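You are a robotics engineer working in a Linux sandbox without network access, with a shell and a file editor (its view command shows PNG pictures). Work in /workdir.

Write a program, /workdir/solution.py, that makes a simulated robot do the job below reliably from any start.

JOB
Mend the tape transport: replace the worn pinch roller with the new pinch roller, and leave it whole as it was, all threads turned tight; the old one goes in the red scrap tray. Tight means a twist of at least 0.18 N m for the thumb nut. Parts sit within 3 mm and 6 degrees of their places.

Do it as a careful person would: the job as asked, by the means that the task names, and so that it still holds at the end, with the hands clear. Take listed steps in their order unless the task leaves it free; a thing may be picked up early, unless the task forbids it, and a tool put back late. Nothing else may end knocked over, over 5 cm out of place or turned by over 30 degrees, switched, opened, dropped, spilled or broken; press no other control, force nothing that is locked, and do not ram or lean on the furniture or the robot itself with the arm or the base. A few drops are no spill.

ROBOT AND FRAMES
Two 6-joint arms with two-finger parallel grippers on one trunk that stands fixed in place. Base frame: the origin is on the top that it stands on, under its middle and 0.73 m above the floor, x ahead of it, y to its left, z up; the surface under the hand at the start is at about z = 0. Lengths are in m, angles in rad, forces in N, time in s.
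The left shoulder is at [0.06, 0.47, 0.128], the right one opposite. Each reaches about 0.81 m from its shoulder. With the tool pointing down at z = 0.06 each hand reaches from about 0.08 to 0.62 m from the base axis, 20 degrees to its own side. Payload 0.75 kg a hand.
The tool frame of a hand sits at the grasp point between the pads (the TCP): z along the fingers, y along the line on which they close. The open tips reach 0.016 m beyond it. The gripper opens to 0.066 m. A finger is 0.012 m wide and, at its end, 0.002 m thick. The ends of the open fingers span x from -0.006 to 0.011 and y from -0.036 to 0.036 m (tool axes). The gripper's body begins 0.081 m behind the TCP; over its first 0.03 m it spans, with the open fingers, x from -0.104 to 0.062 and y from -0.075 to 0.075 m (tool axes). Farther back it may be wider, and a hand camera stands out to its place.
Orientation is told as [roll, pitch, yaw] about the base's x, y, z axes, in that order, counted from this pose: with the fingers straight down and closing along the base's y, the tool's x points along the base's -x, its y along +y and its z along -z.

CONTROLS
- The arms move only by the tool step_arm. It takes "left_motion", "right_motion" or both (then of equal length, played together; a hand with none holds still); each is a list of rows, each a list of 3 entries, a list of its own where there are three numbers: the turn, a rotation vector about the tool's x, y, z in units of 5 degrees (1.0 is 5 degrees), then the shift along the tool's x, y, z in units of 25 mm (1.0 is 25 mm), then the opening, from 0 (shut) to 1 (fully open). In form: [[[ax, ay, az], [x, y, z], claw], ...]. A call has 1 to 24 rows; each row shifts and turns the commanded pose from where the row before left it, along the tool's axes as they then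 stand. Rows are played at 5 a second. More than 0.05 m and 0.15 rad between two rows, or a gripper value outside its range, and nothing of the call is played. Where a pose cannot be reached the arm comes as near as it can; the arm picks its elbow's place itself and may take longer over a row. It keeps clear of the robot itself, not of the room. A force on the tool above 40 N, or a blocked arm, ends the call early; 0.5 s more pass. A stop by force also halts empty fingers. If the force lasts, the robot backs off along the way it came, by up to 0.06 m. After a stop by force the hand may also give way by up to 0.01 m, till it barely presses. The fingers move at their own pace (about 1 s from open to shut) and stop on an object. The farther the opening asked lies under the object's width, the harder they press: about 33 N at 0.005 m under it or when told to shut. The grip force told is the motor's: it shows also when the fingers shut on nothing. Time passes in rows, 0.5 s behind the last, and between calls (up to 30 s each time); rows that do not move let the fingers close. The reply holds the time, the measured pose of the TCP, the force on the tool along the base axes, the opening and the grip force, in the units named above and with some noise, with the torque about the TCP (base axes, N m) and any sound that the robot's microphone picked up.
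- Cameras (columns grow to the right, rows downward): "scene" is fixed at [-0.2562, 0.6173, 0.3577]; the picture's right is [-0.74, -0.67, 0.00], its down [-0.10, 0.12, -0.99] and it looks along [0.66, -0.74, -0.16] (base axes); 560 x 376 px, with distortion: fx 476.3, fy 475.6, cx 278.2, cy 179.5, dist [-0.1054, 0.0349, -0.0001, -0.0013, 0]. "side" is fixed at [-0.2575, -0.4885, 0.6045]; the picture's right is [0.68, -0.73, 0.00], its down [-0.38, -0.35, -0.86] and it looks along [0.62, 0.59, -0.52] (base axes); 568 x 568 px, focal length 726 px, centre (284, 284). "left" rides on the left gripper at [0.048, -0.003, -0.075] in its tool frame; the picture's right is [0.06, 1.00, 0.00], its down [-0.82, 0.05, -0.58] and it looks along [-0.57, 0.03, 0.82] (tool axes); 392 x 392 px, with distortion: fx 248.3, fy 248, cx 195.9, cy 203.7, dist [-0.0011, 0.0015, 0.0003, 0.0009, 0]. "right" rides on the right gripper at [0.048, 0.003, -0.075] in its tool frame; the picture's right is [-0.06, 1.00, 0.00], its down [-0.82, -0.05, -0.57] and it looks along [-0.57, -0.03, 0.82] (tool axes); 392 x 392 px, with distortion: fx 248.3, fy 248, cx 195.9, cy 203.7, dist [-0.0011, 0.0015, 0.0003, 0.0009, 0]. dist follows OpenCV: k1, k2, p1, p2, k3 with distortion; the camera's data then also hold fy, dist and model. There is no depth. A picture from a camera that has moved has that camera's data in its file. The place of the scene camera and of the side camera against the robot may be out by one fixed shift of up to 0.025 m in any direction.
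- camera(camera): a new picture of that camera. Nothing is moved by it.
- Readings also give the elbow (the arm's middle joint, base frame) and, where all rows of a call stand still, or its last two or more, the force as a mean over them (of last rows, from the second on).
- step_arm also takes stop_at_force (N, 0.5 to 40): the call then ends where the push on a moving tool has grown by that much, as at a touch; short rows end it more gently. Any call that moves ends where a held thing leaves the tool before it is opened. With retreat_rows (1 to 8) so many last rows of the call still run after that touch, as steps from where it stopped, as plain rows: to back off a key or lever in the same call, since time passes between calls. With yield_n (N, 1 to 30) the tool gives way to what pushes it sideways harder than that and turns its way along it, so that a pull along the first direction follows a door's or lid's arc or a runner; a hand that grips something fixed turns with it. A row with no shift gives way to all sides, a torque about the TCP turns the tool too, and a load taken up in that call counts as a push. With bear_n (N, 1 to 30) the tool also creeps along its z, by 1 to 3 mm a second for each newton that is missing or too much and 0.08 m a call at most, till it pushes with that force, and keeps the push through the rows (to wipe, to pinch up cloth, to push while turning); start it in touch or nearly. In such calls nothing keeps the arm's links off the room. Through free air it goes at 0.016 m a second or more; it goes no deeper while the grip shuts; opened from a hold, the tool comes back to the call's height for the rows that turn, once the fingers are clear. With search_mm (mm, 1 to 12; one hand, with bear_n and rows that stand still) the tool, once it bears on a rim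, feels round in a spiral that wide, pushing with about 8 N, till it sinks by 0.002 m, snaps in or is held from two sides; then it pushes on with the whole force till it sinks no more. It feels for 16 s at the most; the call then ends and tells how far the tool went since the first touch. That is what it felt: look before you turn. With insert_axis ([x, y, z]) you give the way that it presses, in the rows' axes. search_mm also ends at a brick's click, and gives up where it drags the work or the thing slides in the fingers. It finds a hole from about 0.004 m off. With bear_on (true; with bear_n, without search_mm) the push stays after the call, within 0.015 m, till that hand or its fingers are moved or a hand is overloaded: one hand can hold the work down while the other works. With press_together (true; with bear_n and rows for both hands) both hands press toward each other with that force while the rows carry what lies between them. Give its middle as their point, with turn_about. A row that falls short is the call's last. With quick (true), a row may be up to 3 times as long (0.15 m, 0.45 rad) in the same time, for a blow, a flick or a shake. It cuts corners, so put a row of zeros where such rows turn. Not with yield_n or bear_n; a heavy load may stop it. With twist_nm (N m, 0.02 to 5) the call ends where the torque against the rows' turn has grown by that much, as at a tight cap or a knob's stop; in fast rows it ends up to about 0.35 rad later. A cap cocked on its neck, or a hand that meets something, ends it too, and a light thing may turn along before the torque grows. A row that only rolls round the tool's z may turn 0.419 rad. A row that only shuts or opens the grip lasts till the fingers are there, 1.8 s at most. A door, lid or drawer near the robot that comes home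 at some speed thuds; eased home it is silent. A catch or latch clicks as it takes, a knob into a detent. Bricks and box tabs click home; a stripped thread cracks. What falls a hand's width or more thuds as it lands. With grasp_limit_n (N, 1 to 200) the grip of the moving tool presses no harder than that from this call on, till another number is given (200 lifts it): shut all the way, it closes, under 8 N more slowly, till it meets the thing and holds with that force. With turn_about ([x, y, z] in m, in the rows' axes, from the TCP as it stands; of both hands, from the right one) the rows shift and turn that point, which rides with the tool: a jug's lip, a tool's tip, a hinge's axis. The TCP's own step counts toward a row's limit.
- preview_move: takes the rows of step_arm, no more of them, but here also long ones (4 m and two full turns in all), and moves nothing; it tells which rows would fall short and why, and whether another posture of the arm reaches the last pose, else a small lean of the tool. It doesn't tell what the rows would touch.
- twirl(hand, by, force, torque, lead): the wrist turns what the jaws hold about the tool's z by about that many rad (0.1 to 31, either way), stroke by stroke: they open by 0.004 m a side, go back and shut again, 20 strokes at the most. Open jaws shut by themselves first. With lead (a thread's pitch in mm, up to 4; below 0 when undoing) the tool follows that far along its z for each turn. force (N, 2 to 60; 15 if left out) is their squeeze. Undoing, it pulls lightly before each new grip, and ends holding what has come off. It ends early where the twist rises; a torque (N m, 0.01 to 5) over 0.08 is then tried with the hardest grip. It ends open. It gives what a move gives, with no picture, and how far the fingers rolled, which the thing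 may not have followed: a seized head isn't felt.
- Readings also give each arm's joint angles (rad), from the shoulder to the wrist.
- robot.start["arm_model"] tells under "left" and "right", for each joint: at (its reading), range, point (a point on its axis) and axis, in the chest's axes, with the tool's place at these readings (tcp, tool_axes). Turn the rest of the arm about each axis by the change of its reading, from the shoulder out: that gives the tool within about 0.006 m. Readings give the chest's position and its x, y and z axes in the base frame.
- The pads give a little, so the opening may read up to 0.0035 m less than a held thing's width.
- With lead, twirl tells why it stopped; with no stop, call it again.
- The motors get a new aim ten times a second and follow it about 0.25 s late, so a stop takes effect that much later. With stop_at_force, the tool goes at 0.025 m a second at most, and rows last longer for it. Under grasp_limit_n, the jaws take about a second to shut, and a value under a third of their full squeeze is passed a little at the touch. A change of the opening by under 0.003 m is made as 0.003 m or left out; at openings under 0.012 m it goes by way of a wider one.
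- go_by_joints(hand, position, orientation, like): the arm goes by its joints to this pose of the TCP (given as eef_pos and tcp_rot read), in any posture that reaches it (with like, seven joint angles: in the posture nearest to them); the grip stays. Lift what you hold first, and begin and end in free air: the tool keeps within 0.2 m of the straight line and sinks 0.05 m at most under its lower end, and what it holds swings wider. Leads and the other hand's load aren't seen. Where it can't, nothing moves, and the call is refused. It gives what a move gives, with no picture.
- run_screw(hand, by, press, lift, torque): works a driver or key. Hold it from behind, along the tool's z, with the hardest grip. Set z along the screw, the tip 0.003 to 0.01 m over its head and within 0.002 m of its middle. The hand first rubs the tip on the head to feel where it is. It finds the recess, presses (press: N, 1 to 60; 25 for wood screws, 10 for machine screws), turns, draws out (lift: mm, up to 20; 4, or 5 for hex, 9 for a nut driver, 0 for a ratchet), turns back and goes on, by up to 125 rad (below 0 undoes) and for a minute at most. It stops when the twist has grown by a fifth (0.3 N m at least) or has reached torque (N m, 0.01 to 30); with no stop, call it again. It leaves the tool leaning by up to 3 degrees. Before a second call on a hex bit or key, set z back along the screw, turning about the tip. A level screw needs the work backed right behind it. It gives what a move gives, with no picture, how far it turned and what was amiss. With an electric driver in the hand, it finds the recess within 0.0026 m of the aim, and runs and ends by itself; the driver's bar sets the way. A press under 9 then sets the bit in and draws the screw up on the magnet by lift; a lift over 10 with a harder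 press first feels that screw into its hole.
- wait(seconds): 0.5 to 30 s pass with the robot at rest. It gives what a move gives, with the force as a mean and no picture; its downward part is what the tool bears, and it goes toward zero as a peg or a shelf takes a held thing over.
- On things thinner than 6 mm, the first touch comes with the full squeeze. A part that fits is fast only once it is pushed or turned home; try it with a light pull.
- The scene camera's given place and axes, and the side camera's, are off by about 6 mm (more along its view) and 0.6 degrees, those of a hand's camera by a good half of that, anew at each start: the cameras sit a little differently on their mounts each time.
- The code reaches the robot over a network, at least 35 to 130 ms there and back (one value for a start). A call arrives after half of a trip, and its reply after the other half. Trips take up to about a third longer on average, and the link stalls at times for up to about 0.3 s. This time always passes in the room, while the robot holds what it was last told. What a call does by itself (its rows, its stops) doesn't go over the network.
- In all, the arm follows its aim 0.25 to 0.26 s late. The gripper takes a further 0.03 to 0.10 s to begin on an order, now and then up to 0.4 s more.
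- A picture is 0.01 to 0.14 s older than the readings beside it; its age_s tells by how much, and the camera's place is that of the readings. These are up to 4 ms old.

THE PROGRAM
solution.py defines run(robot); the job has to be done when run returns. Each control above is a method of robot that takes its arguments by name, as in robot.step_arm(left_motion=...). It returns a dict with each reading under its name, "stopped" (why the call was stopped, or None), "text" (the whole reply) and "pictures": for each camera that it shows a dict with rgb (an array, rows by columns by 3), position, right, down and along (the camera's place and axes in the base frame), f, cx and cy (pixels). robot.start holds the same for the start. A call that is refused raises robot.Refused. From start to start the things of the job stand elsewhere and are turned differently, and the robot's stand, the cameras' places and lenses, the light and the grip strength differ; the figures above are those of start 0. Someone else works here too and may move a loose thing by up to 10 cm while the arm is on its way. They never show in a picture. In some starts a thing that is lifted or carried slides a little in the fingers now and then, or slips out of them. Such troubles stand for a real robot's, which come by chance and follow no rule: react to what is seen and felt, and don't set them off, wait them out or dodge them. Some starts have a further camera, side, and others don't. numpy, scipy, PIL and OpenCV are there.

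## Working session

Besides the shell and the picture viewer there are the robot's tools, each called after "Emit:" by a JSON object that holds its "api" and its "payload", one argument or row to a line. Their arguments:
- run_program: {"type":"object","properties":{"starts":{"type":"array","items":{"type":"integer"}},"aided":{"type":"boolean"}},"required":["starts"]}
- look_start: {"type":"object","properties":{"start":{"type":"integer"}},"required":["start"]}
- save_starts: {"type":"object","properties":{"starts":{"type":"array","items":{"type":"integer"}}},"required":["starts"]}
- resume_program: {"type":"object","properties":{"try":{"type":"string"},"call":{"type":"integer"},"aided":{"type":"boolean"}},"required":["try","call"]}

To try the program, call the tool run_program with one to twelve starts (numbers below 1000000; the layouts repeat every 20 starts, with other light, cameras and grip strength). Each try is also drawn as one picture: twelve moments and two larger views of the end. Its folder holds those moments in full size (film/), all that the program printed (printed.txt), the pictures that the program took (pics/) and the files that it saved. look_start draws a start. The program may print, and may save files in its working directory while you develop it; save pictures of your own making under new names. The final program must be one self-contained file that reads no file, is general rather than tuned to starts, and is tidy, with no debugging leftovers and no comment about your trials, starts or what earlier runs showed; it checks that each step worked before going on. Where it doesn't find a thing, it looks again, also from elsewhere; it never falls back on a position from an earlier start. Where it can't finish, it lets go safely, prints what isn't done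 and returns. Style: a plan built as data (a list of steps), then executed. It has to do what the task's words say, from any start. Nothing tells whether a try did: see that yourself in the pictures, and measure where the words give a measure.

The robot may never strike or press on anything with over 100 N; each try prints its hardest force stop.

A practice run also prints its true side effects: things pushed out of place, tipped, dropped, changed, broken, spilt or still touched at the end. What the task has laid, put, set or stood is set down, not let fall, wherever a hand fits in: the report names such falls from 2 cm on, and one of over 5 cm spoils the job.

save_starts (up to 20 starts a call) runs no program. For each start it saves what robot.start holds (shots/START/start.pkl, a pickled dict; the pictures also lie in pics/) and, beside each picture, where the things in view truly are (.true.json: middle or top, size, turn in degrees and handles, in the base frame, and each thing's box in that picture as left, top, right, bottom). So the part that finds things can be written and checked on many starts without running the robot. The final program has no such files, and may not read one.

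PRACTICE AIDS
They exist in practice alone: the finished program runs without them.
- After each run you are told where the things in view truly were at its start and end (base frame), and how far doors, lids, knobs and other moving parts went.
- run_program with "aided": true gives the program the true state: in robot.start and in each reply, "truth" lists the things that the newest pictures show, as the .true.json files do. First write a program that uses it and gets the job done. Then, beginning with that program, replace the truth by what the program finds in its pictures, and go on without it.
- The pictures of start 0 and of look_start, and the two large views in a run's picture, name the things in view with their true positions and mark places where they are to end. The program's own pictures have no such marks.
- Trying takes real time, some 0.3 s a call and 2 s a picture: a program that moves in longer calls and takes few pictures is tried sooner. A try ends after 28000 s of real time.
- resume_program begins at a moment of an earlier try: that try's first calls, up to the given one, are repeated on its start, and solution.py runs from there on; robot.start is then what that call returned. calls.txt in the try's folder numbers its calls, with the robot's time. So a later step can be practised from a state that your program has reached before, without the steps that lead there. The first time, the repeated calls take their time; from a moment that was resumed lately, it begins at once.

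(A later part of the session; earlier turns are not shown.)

```bash
cd /workdir; cat src/e_job.py
```

```text
# ---------------------------------------------------------------- the job

REACH = 0.585
HIGH, LOW = 0.140, 0.050
STROKE = 2.9
THREAD_TURNS, PILOT_DEPTH = 6.15, 0.005
TIGHT = 0.28
AROUND = np.radians(np.arange(-180, 180, 15))
PROBES = [(0, 0), (0, 0)] + [(r * np.cos(a), r * np.sin(a)) for r in (0.0012, 0.0024) for a in TURN * np.arange(5) * 0.4]


class Dropped(Trouble):
    """A part is no longer in the fingers."""


def gripper_points(opening):
    """Points on the fingers, the gripper's body and its camera, in the tool's frame."""
    points = [(x, side * (opening / 2 + out), TIP - up) for side in (-1, 1)
              for up in (0, 0.005, 0.012, 0.02, 0.03, 0.045, 0.06)
              for x in (-0.001 - 0.23 * up, 0.004, min(0.0095 + 0.25 * up, 0.023))
              for out in (0, 0.003 + 0.27 * up)]
    points += [(x, y, -0.08) for x in np.linspace(-0.035, 0.06, 6) for y in np.linspace(-0.075, 0.075, 9)]
    points += [(x, y, -0.1) for x in (-0.06, -0.08, -0.104) for y in (-0.02, 0, 0.02)]
    return np.array(points + [(x, y, -0.058) for x in (0.035, 0.05, 0.065) for y in (-0.02, 0, 0.02)])


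class Job:
    def __init__(self, robot):
        self.arms = {side: Arm(robot, side) for side in ("left", "right")}
        self.world = World(self.arms)
        self.board, self.deck, self.tray = self.world.board, self.world.deck, self.world.tray
        self.parts = self.world.parts
        self.turns_out = {f"{side} nut": 0.0 for side in STUDS}
        self.resting = set()

    # which arm, and how it gets there

    def arms_for(self, *frames):
        """The arms that reach all these places, the one nearer to the transport first."""
        arms = sorted(self.arms.values(), key=lambda arm: arm.stretch(self.deck.frame))
        return [arm for arm in arms if all(arm.stretch(frame) < REACH for frame in frames)]

    def arm_for(self, frame):
        return (self.arms_for(frame) or [min(self.arms.values(), key=lambda arm: arm.stretch(frame))])[0]

    def rest(self, arm):
        if arm.side not in self.resting:
            self.cruise(arm, hand(0.27, 0.7 * arm.pivots[0, 1], 0.24), FULL_OPENING)
            self.resting.add(arm.side)

    def travel(self, arm, goal, opening=None):
        """Moves this arm to the goal once the other is out of the way."""
        self.rest(next(other for other in self.arms.values() if other is not arm))
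        self.resting.discard(arm.side)
        self.cruise(arm, goal, opening)

    def cruise(self, arm, goal, opening):
        """Up, across and down, high enough to clear what lies between."""
        load, start = self.world.held_by(arm), arm.frame
        path = carry(inv(self.deck.frame), np.linspace(start[:3, 3], goal[:3, 3], 20)) * (1, 1, 0) + (0, 0, 0.03)
        near_deck = self.deck.face.distance(path).min() < 0.025 + (load.radius if load else 0.015)
        height = self.board.frame[2, 3] + (HIGH if near_deck else LOW) + max(TIP, load.local[2, 3] if load else 0)
        legs = [(raised(goal, max(0, height - goal[2, 3])), 0.15 if load else 0.2)]
        if norm((goal - start)[:2, 3]) < 0.012 and abs(wrapped(yaw_of(goal) - yaw_of(start))) < 0.2:
            legs = []
        elif start[2, 3] < height - 0.004:
            legs.insert(0, (raised(start, height - start[2, 3]), 0.1))
        if not legs or goal[2, 3] < height:
            legs.append((goal, 0.1))
        self.move(arm, *legs, opening=opening)

    def move(self, arm, *legs, **options):
        if not arm.move(*legs, **options):
            self.check_hold(arm)
            raise Trouble(f"the {arm.side} arm was stopped: {arm.reply['stopped']}")
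        self.check_hold(arm)

    def check_hold(self, arm):
        part = self.world.held_by(arm)
        if part and (arm.opening < part.width - 0.004 or "left the tool" in (arm.reply["stopped"] or "")):
            self.write_off(part)

    def write_off(self, part):
        """Notes that the part has fallen somewhere under the hand."""
        x, y, _ = (inv(self.board.frame) @ part.frame)[:3, 3]
        yaw = 0 if part.round else yaw_of(part.frame) - yaw_of(self.board.frame)
        part.put(self.board.frame @ level(x, y, self.world.floor_at(part, x, y), yaw), self.board)
        self.world.shake_deck(0.001)
        raise Dropped(f"the {part.name} slipped out of the fingers")

    def easiest(self, arm, tools, opening, thing):
        """Index of the tool pose that keeps best clear of other things and turns the wrist least."""
        points = gripper_points(opening)
        others = [body for body in self.world.bodies() if body is not thing and body.carrier is not arm]

        def cost(tool):
            gaps = np.array([body.distance(carry(tool, points)) for body in others])
            crowding = (np.maximum(0, 0.006 - gaps) ** 2).sum() / 0.003 ** 2
            yaw = wrapped(yaw_of(tool) - yaw_of(self.deck.frame))
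            return crowding + 0.3 * abs(yaw) + 100 * (abs(arm.wrist_for(tool)) > WRIST_LIMIT - 0.2)

        return min(range(len(tools)), key=lambda i: cost(tools[i]))

    # looking

    def look(self, arm):
        """A picture, from which the place of a held part is measured too."""
        view, part = self.world.look(arm), self.world.held_by(arm)
        if part:
            view.shows_load = self.world.refit_held(view, arm, part)
            self.check_hold(arm)
        return view

    def look_at_deck(self, arm):
        view = self.look(arm)
        if view.puzzling:
            raise Trouble("the transport is not where it was")
        return view

    def lookouts(self, arm, point):
        """Poses from which the arm sees the surroundings of a point."""
        for yaw, height in ((0, 0.17), (-1.3, 0.2), (1.3, 0.2), (0, 0.27), (-2.2, 0.24), (2.2, 0.24)):
            ahead = -0.01 if self.world.held_by(arm) else 0.2 * height
            place = point[:2] - ahead * np.array([np.cos(yaw), np.sin(yaw)])
            tool = arm.drawn_in(hand(*np.clip(place, (0.14, -1), (0.42, 1)), height, yaw))
            if abs(arm.wrist_for(tool)) < WRIST_LIMIT - 0.1:
                yield tool

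    def seek(self, thing, points):
        """Searches for a loose thing about these points, from one side after another."""
        for point in points:
            arm = thing.carrier if thing.carrier in self.arms.values() else self.arm_for(pose(point))
            for tool in self.lookouts(arm, point):
                self.travel(arm, tool, None if self.world.held_by(arm) else FULL_OPENING)
                if self.world.find(self.look(arm), thing, point, 0.22):
                    return
        raise Trouble(f"the {thing.name} is not to be found")

    def spot(self, arm, thing):
        """Makes sure where a loose thing lies."""
        ways = [thing.frame[:3, 3] + (0, 0, thing.height + 0.045 + TIP)]
        yaws = AROUND if thing.round else yaw_of(thing.frame) + np.array([-1, 1]) * np.pi / 2
        tools = [hand(*ways[0], yaw) for yaw in yaws]
        self.travel(arm, tools[self.easiest(arm, tools, FULL_OPENING, thing)], FULL_OPENING)
        view = self.look(arm)
        if not (self.world.refit(view, thing) or self.world.find(view, thing, thing.frame[:3, 3], 0.15)):
            self.seek(thing, [thing.frame[:3, 3]])

    def steer(self, arm, aim, within, height_within=0.0015, thing=None):
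        """Brings the tool to aim(), which each new picture may shift."""
        load = self.world.held_by(arm)
        point, lever = (load.local[:3, 3], 0.015 if load.round else 0.082) if load else (np.zeros(3), 0.03)
        for _ in range(4):
            view = self.look_at_deck(arm)
            if thing is not None and thing.carrier is self.board and not self.world.refit(view, thing):
                raise Trouble(f"the {thing.name} is not where it was")
            miss = norm(difference(aim(), arm.frame)[:3] * (1, 1, 0.5))
            if miss > 0.005:
                self.move(arm, (aim(), 0.04))
            arm.settle(aim(), within, height_within, point, lever)
            self.check_hold(arm)
            if miss < 6 * within:
                return

    # taking and leaving

    def surround(self, arm, part, tips, lead=0.003):
        """Puts the open fingers round a part, which ends `lead` along the pads from the wrist's axis."""
        yaws = AROUND if part.round else np.array([-1, 1]) * np.pi / 2
        grasps = [hand(0, 0, tips + TIP, yaw) @ pose((-lead, 0, 0)) for yaw in yaws]
        if tilt_of(part.frame) > 0.15:
            grasps = sorted(grasps, key=lambda grasp: abs((part.frame @ grasp)[2, 1]))[:2]
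        opening = min(FULL_OPENING, part.width + 0.014)
        grasp = grasps[self.easiest(arm, [part.frame @ grasp for grasp in grasps], opening, part)]
        clear = part.height - tips + 0.009
        self.travel(arm, raised(part.frame @ grasp, clear), opening)
        self.steer(arm, lambda: raised(part.frame @ grasp, clear), 0.001, 0.004, part)
        self.move(arm, (part.frame @ grasp, 0.04))
        self.steer(arm, lambda: part.frame @ grasp, 0.0007, 0.0012)

    def close_on(self, arm, part):
        """Shuts the fingers on the part, which they centre and square between them."""
        local = inv(arm.frame) @ part.frame
        arm.grip(0)
        if abs(arm.opening - part.width) > 0.002:
            raise Trouble(f"the fingers missed the {part.name}")
        local[1, 3] = 0
        part.carrier, part.local, part.untouched = arm, local, False

    def draw(self, arm, distance, most_force):
        """Draws a held part straight up in short steps, harder while it sticks. Returns whether it came."""
        start, force, risen = arm.frame, 0.0, 0.0
        while risen < distance and force <= most_force:
            arm.play([arm.reach(raised(start, risen + 0.004))] * 2, touching=True, force=force)
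            self.check_hold(arm)
            before, risen = risen, arm.frame[2, 3] - start[2, 3]
            force += 2.5 * (risen - before < 0.0015)
        arm.play([arm.joints], touching=True)
        self.world.shake_deck(0.001)
        return risen >= distance

    def lift(self, arm, part, from_pins):
        """Lifts a gripped part clear and makes sure that it has come along."""
        rise = 0.025
        if from_pins:
            rise = part.entries[0] + 0.012 - (inv(self.deck.frame) @ part.frame)[2, 3]
        self.move(arm, (raised(arm.frame, max(rise, 0.005)), 0.03))
        if not self.look(arm).shows_load:
            raise Trouble(f"the {part.name} is not seen in the fingers")

    def take(self, arm, part):
        if part.carrier is arm:
            return
        on_pins = part.carrier is self.deck
        self.surround(arm, part, part.tips)
        self.close_on(arm, part)
        if on_pins and not self.draw(arm, 0.005, 12):
            part.carrier, part.local = self.deck, part.seat
            raise Trouble(f"the {part.name} does not come off")
        self.lift(arm, part, on_pins)

    def let_go(self, arm, part, carrier):
        """Opens the fingers and draws them back, till the part is well in view."""
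        part.put(part.frame, carrier)
        arm.play([arm.joints, min(FULL_OPENING, part.width + 0.012)], touching=True)
        start = arm.frame
        self.move(arm, (raised(start, 0.016), 0.05), (raised(start, 0.04), 0.1))

    def set_down(self, arm, part, places, watch=None):
        """Stands the held part at the easiest of the poses that places() gives."""
        def upright(place):
            tool = hand(0, 0, 0, yaw_of(place @ inv(part.local)))
            return pose(place[:3, 3] - tool[:3, :3] @ part.local[:3, 3], tool[:3, :3])

        tools = [upright(place) for place in places()]
        chosen = self.easiest(arm, tools, min(FULL_OPENING, part.width + 0.012), part)

        def aim(height):
            return raised(upright(places()[chosen]), height)

        self.travel(arm, aim(0.03 if watch else 0.012))
        self.steer(arm, lambda: aim(0.03 if watch else 0.012), 0.002, 0.004, watch)
        self.move(arm, (aim(0.005), 0.04), (aim(-0.002), 0.02), touching=True)
        x, y, _ = carry(inv(self.board.frame), part.frame[:3, 3])
        yaw = 0 if part.round else yaw_of(part.frame) - yaw_of(self.board.frame)
        self.let_go(arm, part, self.board)
        part.put(self.board.frame @ level(x, y, self.world.floor_at(part, x, y), yaw), self.board)
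        if not self.world.refit(self.look(arm), part):
            self.spot(arm, part)

    def free_place(self, part, arms):
        """A clear place on the board that all these arms reach, in the board's frame."""
        if part.round:
            places = [level(x, y, BOARD_TOP) for x in (-0.128, 0.12) for y in np.linspace(-0.3, 0.3, 61)]
        else:
            places = [level(0.015, side * y, BOARD_TOP, side * np.pi / 2) for side in (-1, 1) for y in (0.285, 0.19)]
        others = [body for body in self.world.bodies()[1:] if body is not part]

        def cost(place):
            frame = self.board.frame @ place
            points = carry(frame, part.top_points((0.5, 1)) * (1, 1, 0.5))
            gaps = [body.distance(points).min() for body in others]
            crowding = sum(max(0, (0.03 if body.round else 0.018) - gap) for body, gap in zip(others, gaps))
            stretch = max(arm.stretch(frame) for arm in arms)
            shared = len(self.arms_for(frame)) > len(arms)
            return 1000 * crowding + 100 * (stretch > REACH) + stretch + 0.5 * shared + 2 * (place[0, 3] > 0.1)

        return min(places, key=cost)

    def park(self, arm, part, arms):
        """Sets a held part down on the board, within reach of all these arms."""
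        place = self.free_place(part, arms)
        if not part.round and abs(arm.wrist_for(self.board.frame @ place @ inv(part.local))) > WRIST_LIMIT - 0.2:
            place = place @ level(0, 0, 0, np.pi)
        spins = AROUND if part.round else [0]
        self.set_down(arm, part, lambda: [self.board.frame @ place @ level(0, 0, 0, spin) for spin in spins])

    def bring(self, part, goal):
        """Gets the part into a hand that reaches the goal, by way of the board where need be."""
        for _ in range(4):
            holder = part.carrier if part.carrier in self.arms.values() else None
            if part.carrier is self.board:
                self.spot((self.arms_for(part.frame, goal) or [self.arm_for(part.frame)])[0], part)
            arm = holder or (self.arms_for(part.frame, goal) or [self.arm_for(part.frame)])[0]
            self.take(arm, part)
            if arm in self.arms_for(goal) or not self.arms_for(goal):
                if self.sits_well(part):
                    return arm
                self.park(arm, part, [arm])
            else:
                self.park(arm, part, list(self.arms.values()))
        raise Trouble(f"the {part.name} cannot be gripped well")

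    @staticmethod
    def sits_well(part):
        x, _, z = part.local[:3, 3]
        return tilt_of(part.local) < 0.1 and -0.003 < x < 0.009 and -0.0035 < z - TIP - part.tips < 0.005

    # putting on

    def height_of(self, part):
        """Height of the part's highest hole, in the deck's frame."""
        return carry(inv(self.deck.frame) @ part.frame, part.holes)[:, 2].max()

    def enter(self, arm, part):
        """Gets a held part onto its pins. Returns the tool's pose for each height of the part."""
        spins = AROUND if part.round else [0, np.pi][:1 + (part.name == "shield")]
        tools = [self.deck.frame @ part.seat @ level(0, 0, 0, spin) @ inv(part.local) for spin in spins]
        spin = spins[self.easiest(arm, tools, min(FULL_OPENING, part.width + 0.012), part)]

        def aim(height, probe=(0, 0)):
            return self.deck.frame @ level(*(part.seat[:2, 3] + probe), height, spin) @ inv(part.local)

        self.travel(arm, aim(part.entries[0] + 0.014))
        self.look_at_deck(arm)
        for entry in part.entries:
            probes = iter(PROBES)
            while self.height_of(part) > entry - 0.003:
                probe = next(probes, None)
                if probe is None or not self.sits_well(part):
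                    raise Trouble(f"the {part.name} does not go on")
                if self.height_of(part) < entry + 0.002:
                    self.move(arm, (aim(entry + 0.007, probe), 0.03))
                self.move(arm, (aim(entry + 0.003, probe), 0.02))
                self.steer(arm, lambda: aim(entry + 0.003, probe), 0.0005)
                self.push(arm, (aim(entry - 0.008, probe), 0.012))
        return aim

    def push(self, arm, leg):
        """A move that may end against the deck, and a look at how far it went."""
        self.move(arm, leg, touching=True)
        self.world.shake_deck(0.0005)
        self.look_at_deck(arm)

    def lower(self, arm, part, aim):
        """Slides a held part down its pins, easing it where it jams."""
        seat, jams = part.seat[2, 3], 0
        while self.height_of(part) > seat + 0.003 and jams < 3:
            before = self.height_of(part)
            self.push(arm, (aim(max(before - 0.016, seat - 0.003)), 0.025))
            if self.height_of(part) > max(before - 0.006, seat + 0.003):
                jams += 1
                self.move(arm, (aim(self.height_of(part) + 0.002), 0.02), touching=True)

    def check_seated(self, arm, part, within=0.0025):
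        gap = self.world.gap_to_seat(self.look_at_deck(arm), part)
        if gap is None:
            part.put(part.frame, self.board)
            raise Trouble(f"the {part.name} is not seen in its place")
        if gap > within:
            part.local = raised(part.seat, gap)
        return gap <= within

    def press(self, arm, part, force):
        """Presses a part home with the shut fingers."""
        tools = [self.deck.frame @ part.seat @ hand(0, 0, part.height + TIP, yaw) @ pose((-0.004, 0, 0))
                 for yaw in AROUND]
        local = inv(self.deck.frame) @ tools[self.easiest(arm, tools, 0, part)]
        self.travel(arm, raised(self.deck.frame @ local, 0.025), 0)
        self.steer(arm, lambda: raised(self.deck.frame @ local, 0.014), 0.0007, 0.003)
        self.move(arm, (raised(self.deck.frame @ local, 0.003), 0.012), touching=True)
        for share in (0.3, 0.55, 0.8, 1.0):
            joints = arm.reach(raised(self.deck.frame @ local, arm.frame[2, 3] - (self.deck.frame @ local)[2, 3] - 0.002))
            if not arm.play([joints] * 3, touching=True, force=-share * force):
                break
        self.world.shake_deck(0.001)
        self.move(arm, (raised(arm.frame, 0.04), 0.06), opening=0.04)

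    # nuts

    def wind_back(self, arm, nut, tips, wrist):
        """Opens, turns the wrist back and centres the fingers on the stud, the tips this high over the nut's seat."""
        def aim():
            return pose((self.deck.frame @ nut.seat)[:3, 3] + (0, 0, tips + TIP), hand(0, 0, 0, yaw_of(arm.frame))[:3, :3])

        joints = arm.rolled(arm.wrist, arm.reach(aim()))
        if not arm.play([arm.joints, nut.width + 0.01, joints, arm.rolled(wrist, joints)]):
            raise Trouble(f"the {arm.side} arm was stopped: {arm.reply['stopped']}")
        self.world.shake_deck(0.0004)
        self.steer(arm, aim, 0.0009, 0.002)

    def turn_nut(self, arm, nut, wrist, **options):
        """Grips the nut on its stud and turns the wrist to this angle. Returns whether it got there."""
        before, joints = arm.wrist, arm.joints
        turned = arm.play([nut.width - 0.007, joints, arm.rolled(wrist, joints)], touching=True, **options)
        if abs(arm.opening - nut.width) > 0.002:
            raise Trouble(f"the fingers lost the {nut.name}")
        self.turns_out[nut.name] += (arm.wrist - before) / TURN
        return turned

    def comes_off(self, arm, nut):
        """Tries the gripped nut with a light pull. If it comes, the hand holds it."""
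        nut.put(raised(self.deck.frame @ nut.seat, STUD_TOP - PILOT_DEPTH - nut.seat[2, 3]), arm)
        if self.draw(arm, 0.005, 3):
            return True
        nut.carrier, nut.local = self.deck, nut.seat
        return False

    # steps

    def find_transport(self):
        views = [(arm, None) for arm in self.arms.values()]
        views += [(arm, hand(0.24, share * arm.pivots[0, 1], 0.27)) for share in (0.3, 0.6) for arm in self.arms.values()]
        for arm, tool in views:
            if tool is not None:
                self.travel(arm, tool, FULL_OPENING)
            if self.world.find_transport(arm.picture(), arm):
                break
        else:
            raise Trouble("the transport is not to be found")
        for arm in reversed(self.arms_for()):
            toward = np.sign(arm.pivots[0, 1] - self.deck.frame[1, 3])
            for tool in (hand(-0.1, toward * 0.2, 0.23), hand(-0.04, toward * 0.16, 0.19, -toward * 1.3)):
                self.travel(arm, self.deck.frame @ tool, FULL_OPENING)
                self.look(arm)
            if not arm.acquainted:
                raise Trouble(f"the {arm.side} camera does not see the transport")

    def find_loose(self, name):
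        thing = self.tray if name == self.tray.name else self.parts[name]
        ahead = 0.07 if thing is self.tray else -0.13
        places = ((ahead, -0.24), (ahead, 0.24), (-ahead, -0.24), (-ahead, 0.24))
        self.seek(thing, [carry(self.board.frame, (x, y, 0)) for x, y in places])

    def unscrew(self, name):
        nut = self.parts[name]
        if nut.carrier is not self.deck:
            return
        arm = self.arm_for(nut.frame)
        self.surround(arm, nut, nut.tips, lead=0)
        nut.untouched = False
        while self.turns_out[name] < THREAD_TURNS + 4:
            last = self.turns_out[name] + 2 * STROKE / TURN > THREAD_TURNS + 0.3
            self.wind_back(arm, nut, nut.tips + last * (STUD_TOP - PILOT_DEPTH - nut.seat[2, 3]), -STROKE)
            self.turn_nut(arm, nut, STROKE)
            if last and self.comes_off(arm, nut):
                return self.lift(arm, nut, True)
        raise Trouble(f"the {name} does not come off")

    def lay_aside(self, name):
        part = self.parts[name]
        arm = part.carrier if part.carrier in self.arms.values() else self.arm_for(part.frame)
        if part.carrier is self.board:
            self.spot(arm, part)
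        self.take(arm, part)
        self.park(arm, part, [arm])

    def pull_off(self, name, cap_name):
        """The smooth cap gives the pads too little hold, so it rides off on the rubber roller under it."""
        roller, cap = self.parts[name], self.parts[cap_name]
        arm = self.arm_for(self.deck.frame @ roller.seat)
        if roller.carrier is self.deck:
            self.surround(arm, roller, roller.tips, lead=0.004)
            self.close_on(arm, roller)
            if not self.draw(arm, 0.010, 30):
                roller.carrier, roller.local = self.deck, roller.seat
                raise Trouble(f"the {cap_name} does not come loose")
            cap.carrier, cap.local, cap.untouched = roller, level(0, 0, roller.height), False
            self.lift(arm, roller, True)
        if roller.carrier is arm:
            self.park(arm, roller, {arm, self.arm_for(self.tray.frame)})
        cap.put(cap.frame, self.board)
        self.spot(arm, cap)

    def scrap(self, name):
        part = self.parts[name]
        arm = self.bring(part, self.tray.frame)
        self.travel(arm, next(self.lookouts(arm, self.tray.frame[:3, 3])))
        view = self.look(arm)
        if not (self.world.refit(view, self.tray) or self.world.find(view, self.tray, self.tray.frame[:3, 3], 0.2)):
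            self.park(arm, part, [arm])
            self.seek(self.tray, [self.tray.frame[:3, 3]])
            raise Trouble("the scrap tray was not where it had been")
        if arm.stretch(self.tray.frame) > FULL_STRETCH + 0.01:
            raise Trouble("the scrap tray is out of reach")
        self.set_down(arm, part, lambda: [self.tray.frame @ level(0, 0, TRAY_FLOOR, spin) for spin in AROUND], self.tray)
        if np.abs((inv(self.tray.frame) @ part.frame)[:2, 3]).max() > 0.026:
            raise Trouble(f"the {name} is not in the tray")

    def put_on(self, name):
        part = self.parts[name]
        arm = self.bring(part, self.deck.frame @ part.seat)
        self.lower(arm, part, self.enter(arm, part))
        self.let_go(arm, part, self.deck)
        if not self.check_seated(arm, part, 0.0025 if name != "cap" else 0.004):
            raise Trouble(f"the {name} stands too high")

    def push_home(self, name):
        part = self.parts[name]
        arm = self.arm_for(part.frame)
        self.press(arm, part, 30)
        if not self.check_seated(arm, part, 0.0015):
            raise Trouble(f"the {name} is not home")

    def start_nut(self, name):
        """Sets the nut on its stud and turns it till the thread has taken it."""
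        nut = self.parts[name]
        arm = self.bring(nut, self.deck.frame @ nut.seat)
        self.enter(arm, nut)
        nut.carrier, nut.local = self.deck, nut.seat
        self.turns_out[name] = THREAD_TURNS
        for _ in range(2):
            self.wind_back(arm, nut, nut.tips + 0.003, STROKE)
            self.turn_nut(arm, nut, -STROKE, force=-6)
        if self.comes_off(arm, nut):
            raise Trouble(f"the thread did not take the {name}")

    def tighten(self, name):
        nut = self.parts[name]
        arm = self.arm_for(nut.frame)
        if norm((inv(arm.frame) @ nut.frame)[:2, 3]) > 0.005:
            self.surround(arm, nut, nut.tips, lead=0)
        while self.turns_out[name] > -4:
            self.wind_back(arm, nut, nut.tips, STROKE)
            safely = np.clip(TURN * (self.turns_out[name] - 0.6), 0, 2 * STROKE)
            if not self.turn_nut(arm, nut, STROKE - safely, twist_nm=0.2):
                continue
            while arm.wrist > 0.2 - STROKE:
                free = self.turn_nut(arm, nut, max(-STROKE, arm.wrist - 1.08), roll_step=0.05, twist_nm=0.12)
                if (not free or abs(arm.strain[5]) * STIFFNESS[5] > 0.15) and self.bears(arm, nut, TIGHT):
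                    self.let_go(arm, nut, self.deck)
                    if not self.check_seated(arm, nut, 0.002):
                        raise Trouble(f"the {name} is stuck above its seat")
                    return
        raise Trouble(f"the {name} does not get tight")

    def bears(self, arm, nut, torque):
        """Twists the gripped nut with this torque till it stands. Returns whether it does."""
        for _ in range(12):
            before = arm.wrist
            if before < -STROKE:
                break
            lead = torque / STIFFNESS[5] + DEAD_BAND[5]
            arm.twist(-lead)
            if abs(arm.opening - nut.width) > 0.002:
                raise Trouble(f"the fingers lost the {nut.name}")
            if before - arm.wrist < 0.1 * lead:
                return True
        return False

    def clear_hands(self):
        for arm in self.arms.values():
            self.rest(arm)

    # running

    def recover(self):
        """Frees the hands from wherever a step broke off, keeping a part that is well held."""
        for arm in self.arms.values():
            if arm.side in self.resting:
                continue
            if not self.world.held_by(arm):
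                arm.play([arm.joints, min(FULL_OPENING, arm.opening + 0.012)], touching=True)
            self.move(arm, (raised(arm.frame, max(0.01, 0.18 - arm.frame[2, 3])), 0.05))
            self.world.shake_deck(0.002)
            self.look(arm)

    def attempt(self, step, *arguments):
        """Does one step, trying again after trouble. Returns whether it got done."""
        for again in range(5):
            try:
                if again:
                    self.recover()
                step(self, *arguments)
                return True
            except Trouble as trouble:
                print(f"{step.__name__} {' '.join(arguments)}: {trouble}")
        return False

    def give_up(self):
        for arm in self.arms.values():
            part = self.world.held_by(arm)
            if part:
                self.park(arm, part, [arm])
        self.clear_hands()


PLAN = [
    (Job.find_transport,),
    (Job.find_loose, "scrap tray"),
    (Job.find_loose, "new roller"),
    (Job.unscrew, "left nut"),
    (Job.lay_aside, "left nut"),
    (Job.unscrew, "right nut"),
    (Job.lay_aside, "right nut"),
    (Job.lay_aside, "cover"),
    (Job.lay_aside, "left spacer"),
    (Job.lay_aside, "right spacer"),
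    (Job.lay_aside, "shield"),
    (Job.pull_off, "worn roller", "cap"),
    (Job.put_on, "new roller"),
    (Job.put_on, "cap"),
    (Job.push_home, "cap"),
    (Job.scrap, "worn roller"),
    (Job.put_on, "shield"),
    (Job.put_on, "right spacer"),
    (Job.put_on, "left spacer"),
    (Job.put_on, "cover"),
    (Job.start_nut, "right nut"),
    (Job.tighten, "right nut"),
    (Job.start_nut, "left nut"),
    (Job.tighten, "left nut"),
    (Job.clear_hands,),
]


def run(robot):
    job = Job(robot)
    for number, step in enumerate(PLAN):
        if not job.attempt(*step):
            job.attempt(Job.give_up)
            print("Not done:", "; ".join(" ".join((action.__name__, *names)) for action, *names in PLAN[number:]))
            return
    print("The new pinch roller is in, the transport is whole and the worn roller lies in the scrap tray.")
```

```bash
cd /workdir; cat harness.py; cat build.sh; cat ed.py
```

```text
"""development wrapper round job.py: logs calls, fits and truth; pickles the state at each step"""
import sys,os,pickle,shutil,time,traceback,copy,glob
sys.path.insert(0,'/workdir')
import numpy as np, job
from job import *
np.set_printoptions(precision=1,suppress=True,linewidth=220)
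TRUE={'cover':'head cover','shield':'head shield','cap':'roller cap','worn roller':'worn pinch roller','new roller':'new pinch roller','left nut':'thumb nut','right nut':'thumb nut','left spacer':'cover spacer','right spacer':'cover spacer','scrap tray':'red scrap tray','tape transport':'tape transport'}
class Log:
    def __init__(s,robot,first=0,out='log.txt'):
        s.robot=robot;s.start=robot.start;s.Refused=robot.Refused;s.out=open(out,'w');s.f=open('log.pkl','wb') if out=='log.txt' else None
        s.n=first;s.t=robot.start.get('t',0);s.T=robot.start.get('truth',[]);s.dump('start',{},robot.start);s.depth=0;s.last=robot.start
    def dump(s,*e):
        if s.f: pickle.dump(e,s.f);s.f.flush()
    def __getattr__(s,n):
        if n.startswith('__'): raise AttributeError(n)
        def f(**k):
            r=getattr(s.robot,n)(**k);s.n+=1;s.t=r.get('t',s.t);s.T=r.get('truth',s.T);s.dump(n,k,r)
            if n!='camera': s.last=r
            odd=[l for l in r.get('text','').split('\n') if 'heard' in l or 'stopped' in l or 'short' in l]
            if odd: s.say('!!',*odd)
            return r
        return f
    def say(s,*a): print('c%d t%.0f %s'%(s.n,s.t,' '*s.depth),*a,file=s.out,flush=True)
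    def truth(s,body):
        c=[t for t in s.T if t['name']==TRUE.get(body.name) and 'centre' in t]
        if not c: return '-'
        t=min(c,key=lambda t:norm(np.array(t['centre'])-body.frame[:3,3]))
        return '(%d %d foot %d yaw %d tilt %d)'%(*np.round(np.array(t['centre'][:2])*1e3),round(t['foot_top_z'][0]*1e3),t['yaw'],t['tilt'])
L=None;J=None;VIEWS=[]
def short(x):
    if isinstance(x,(Body,)): return x.name
    if isinstance(x,Arm): return x.side[0].upper()
    if isinstance(x,(float,np.floating)): return '%.4g'%x
    if isinstance(x,(str,int,bool,np.bool_)) or x is None: return str(x)
    return '.'
def trace(cls,name,after=None,enter=True):
    old=getattr(cls,name)
    def f(self,*a,**k):
        if enter: L.say(name,*map(short,a))
        L.depth+=1
        try: r=old(self,*a,**k)
        except Trouble as e:
            if not getattr(e,'told',0): L.say('TROUBLE',e);e.told=1
            raise
        finally: L.depth-=1
        if after: after(self,r,*a,**k)
        return r
    f.__name__=name;setattr(cls,name,f)
def mm(f): return f[:3,3]*1e3
def install():
    for n in 'surround close_on take set_down let_go park bring enter press spot seek recover lift check_seated comes_off'.split():
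        if hasattr(Job,n): trace(Job,n)
    def scene(self,fit,view,arm,tries,*a): self._fit=fit;self._tries=tries
    trace(World,'fit_scene',scene,False)
    def look(self,view,arm):
        f=self._fit;del self._fit;rel=inv(self.board.frame)@self.deck.frame
        L.say('look',arm.side[0],'sup %.2f b%d d%d/%d'%(f.support,f.hits[f.owners==1].sum(),f.hits[f.owners==2].sum(),(f.owners==2).sum()),'WIDE'*(self._tries>1),'PUZZLING'*view.puzzling,'tool',mm(inv(self.deck.frame)@arm.frame),'w%.2f'%arm.wrist,'deck',mm(rel)[:2],'%.1f'%np.degrees(yaw_of(rel)),L.truth(self.deck))
    trace(World,'look',look,False)
    def loc(self,fit,body,*a,**k): L.fit=fit
    trace(View,'locate',loc,False)
    def held(self,r,view,arm,part):
        L.say('held',part.name,r,'sup %.2f/%d'%(L.fit.support,len(L.fit.hits)),'local',mm(part.local),'tilt %.1f'%np.degrees(tilt_of(part.local)),'at',mm(inv(self.deck.frame)@part.frame),'%.1f'%np.degrees(tilt_of(inv(self.deck.frame)@part.frame)),'open %.1f'%(arm.opening*1e3),L.truth(part))
    trace(World,'refit_held',held,False)
    def acc(self,r,view,thing,fits):
        L.say('accept',thing.name,r,[(round(float(f.support),2),int(f.hits.sum())) for f in sorted(fits,key=lambda f:-f.merit)[:3]],mm(thing.frame),L.truth(thing),'col',*(['%.2f %.2f %.2f'%(self.ratio[0]-self.ratio[1],self.ratio[2]-self.ratio[1],self.ratio[1])] if getattr(self,'ratio',None) is not None else []));self.ratio=None
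    trace(World,'accept',acc,False)
    trace(World,'gap_to_seat',lambda self,r,view,part:L.say('gap',part.name,r if r is None else round(r*1e3,1),'sup %.2f/%d'%(L.fit.support,len(L.fit.hits)),L.truth(part)),False)
    trace(Job,'turn_nut',lambda self,r,arm,nut,*a,**k:L.say('turned',r,'out %.3f'%self.turns_out[nut.name],'w %.3f'%arm.wrist,'strain Nm %.2f'%(arm.strain[5]*10.4),'tz',L.last[arm.side+'_torque'][2],'open %.1f'%(arm.opening*1e3)),False)
    trace(Arm,'twist',lambda arm,r,lead:L.say('twist %.3f'%lead,'w %.3f'%arm.wrist,'strain Nm %.2f'%(arm.strain[5]*10.4),'tz',L.last[arm.side+'_torque'][2]),False)
    trace(Arm,'grip',lambda arm,r,o:L.say('gripped %.1f'%(arm.opening*1e3),'force',L.last[arm.side+'_grip_force']),False)
    def played(arm,r,track,touching=False,**k):
        if touching: L.say('touch',r,'tool',mm(inv(J.deck.frame)@arm.frame),'Fz %.0f'%(np.linalg.solve(arm.true_pose(arm.joints)[1].T,arm.strain*STIFFNESS)[2]))
    trace(Arm,'play',played,False)
def save(i):
    for a in J.arms.values(): a.robot=None
    pickle.dump((L.n,J),open('state_%02d.pkl'%i,'wb'))
    for a in J.arms.values(): a.robot=L
def bare(robot):
    "the state at call 199 of 006_start0"
    robot.start={**pickle.load(open('/workdir/shots/0/start.pkl','rb')),**{k:v for k,v in robot.start.items() if k!='pictures'}}
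    now=robot.start;robot.start=pickle.load(open('/workdir/shots/0/start.pkl','rb'));J=Job(robot);W=J.world
    for a in J.arms.values():
        v=View(robot.start['pictures'][a.side]);a.find_fingers(v);a.note(now);a.claw=min(1,a.opening/.066)
    W.board.put(level(.335,.09,0));W.deck.put(level(.332,.092,0,.035))
    W.doubt[W.FIXED,W.FIXED]=np.kron(np.ones((2,2)),spread((.004,.004,.001),(.002,.002,.01)))+block_diag(STILL,spread((.002,.002,1e-4),(1e-3,1e-3,.02)))
    for n,(x,y,yaw) in {'left nut':(.202,.38,0),'right nut':(.204,.324,0),'left spacer':(.202,.269,0),'right spacer':(.205,.215,0),'cover':(.342,.376,np.pi/2),'shield':(.343,.285,np.pi/2),'new roller':(.246,-.205,0)}.items():
        W.parts[n].put(level(x,y,.009,yaw),W.board);W.parts[n].untouched=False
    W.tray.put(level(.43,-.175,.009),W.board);J.resting={'right'};J.turns_out={k:THREAD_TURNS for k in J.turns_out}
    return J
def main(robot,state=None,first=0,last=99,experiment=None,call=0):
    global L,J
    shutil.copy(job.__file__,'job_used.py');L=Log(robot,call);install()
    try:
        if state is None: J=Job(L)
        elif state=='bare':
            J=bare(L)
            for a in J.arms.values():
                J.travel(a,hand(.27,.7*a.pivots[0,1]*.6,.24),FULL_OPENING) if a.side=='left' else None
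            J.look(J.arms['left']);J.travel(J.arms['left'],J.deck.frame@hand(-.06,0,.19));J.look(J.arms['left'])
        else:
            L.n,J=pickle.load(open('/workdir/runs/%s/state_%02d.pkl'%(state,first),'rb'))
            for a in J.arms.values(): a.robot=L
        if experiment: experiment(J,L)
        for i,step in list(enumerate(PLAN))[first:last]:
            save(i);L.say('=== STEP',i,step[0].__name__,*step[1:])
            if not J.attempt(*step): print('FAILED at',i);return
        save(last if last<99 else len(PLAN));print('DONE')
    except Exception:
        L.say(traceback.format_exc());print(traceback.format_exc()[-400:])
cat /workdir/src/[a-z]_*.py > /workdir/job.py
def edit(p,*pairs):
    p='/workdir/src/'+p if '/' not in p else p
    s=open(p).read()
    for a,b in pairs:
        assert s.count(a)==1,(s.count(a),a)
        s=s.replace(a,b)
    open(p,'w').write(s)
def cut(p,a,b,new):
    p='/workdir/src/'+p;s=open(p).read();i=s.index(a);j=s.index(b,i+1) if b else len(s)
    open(p,'w').write(s[:i]+new+s[j:])
```

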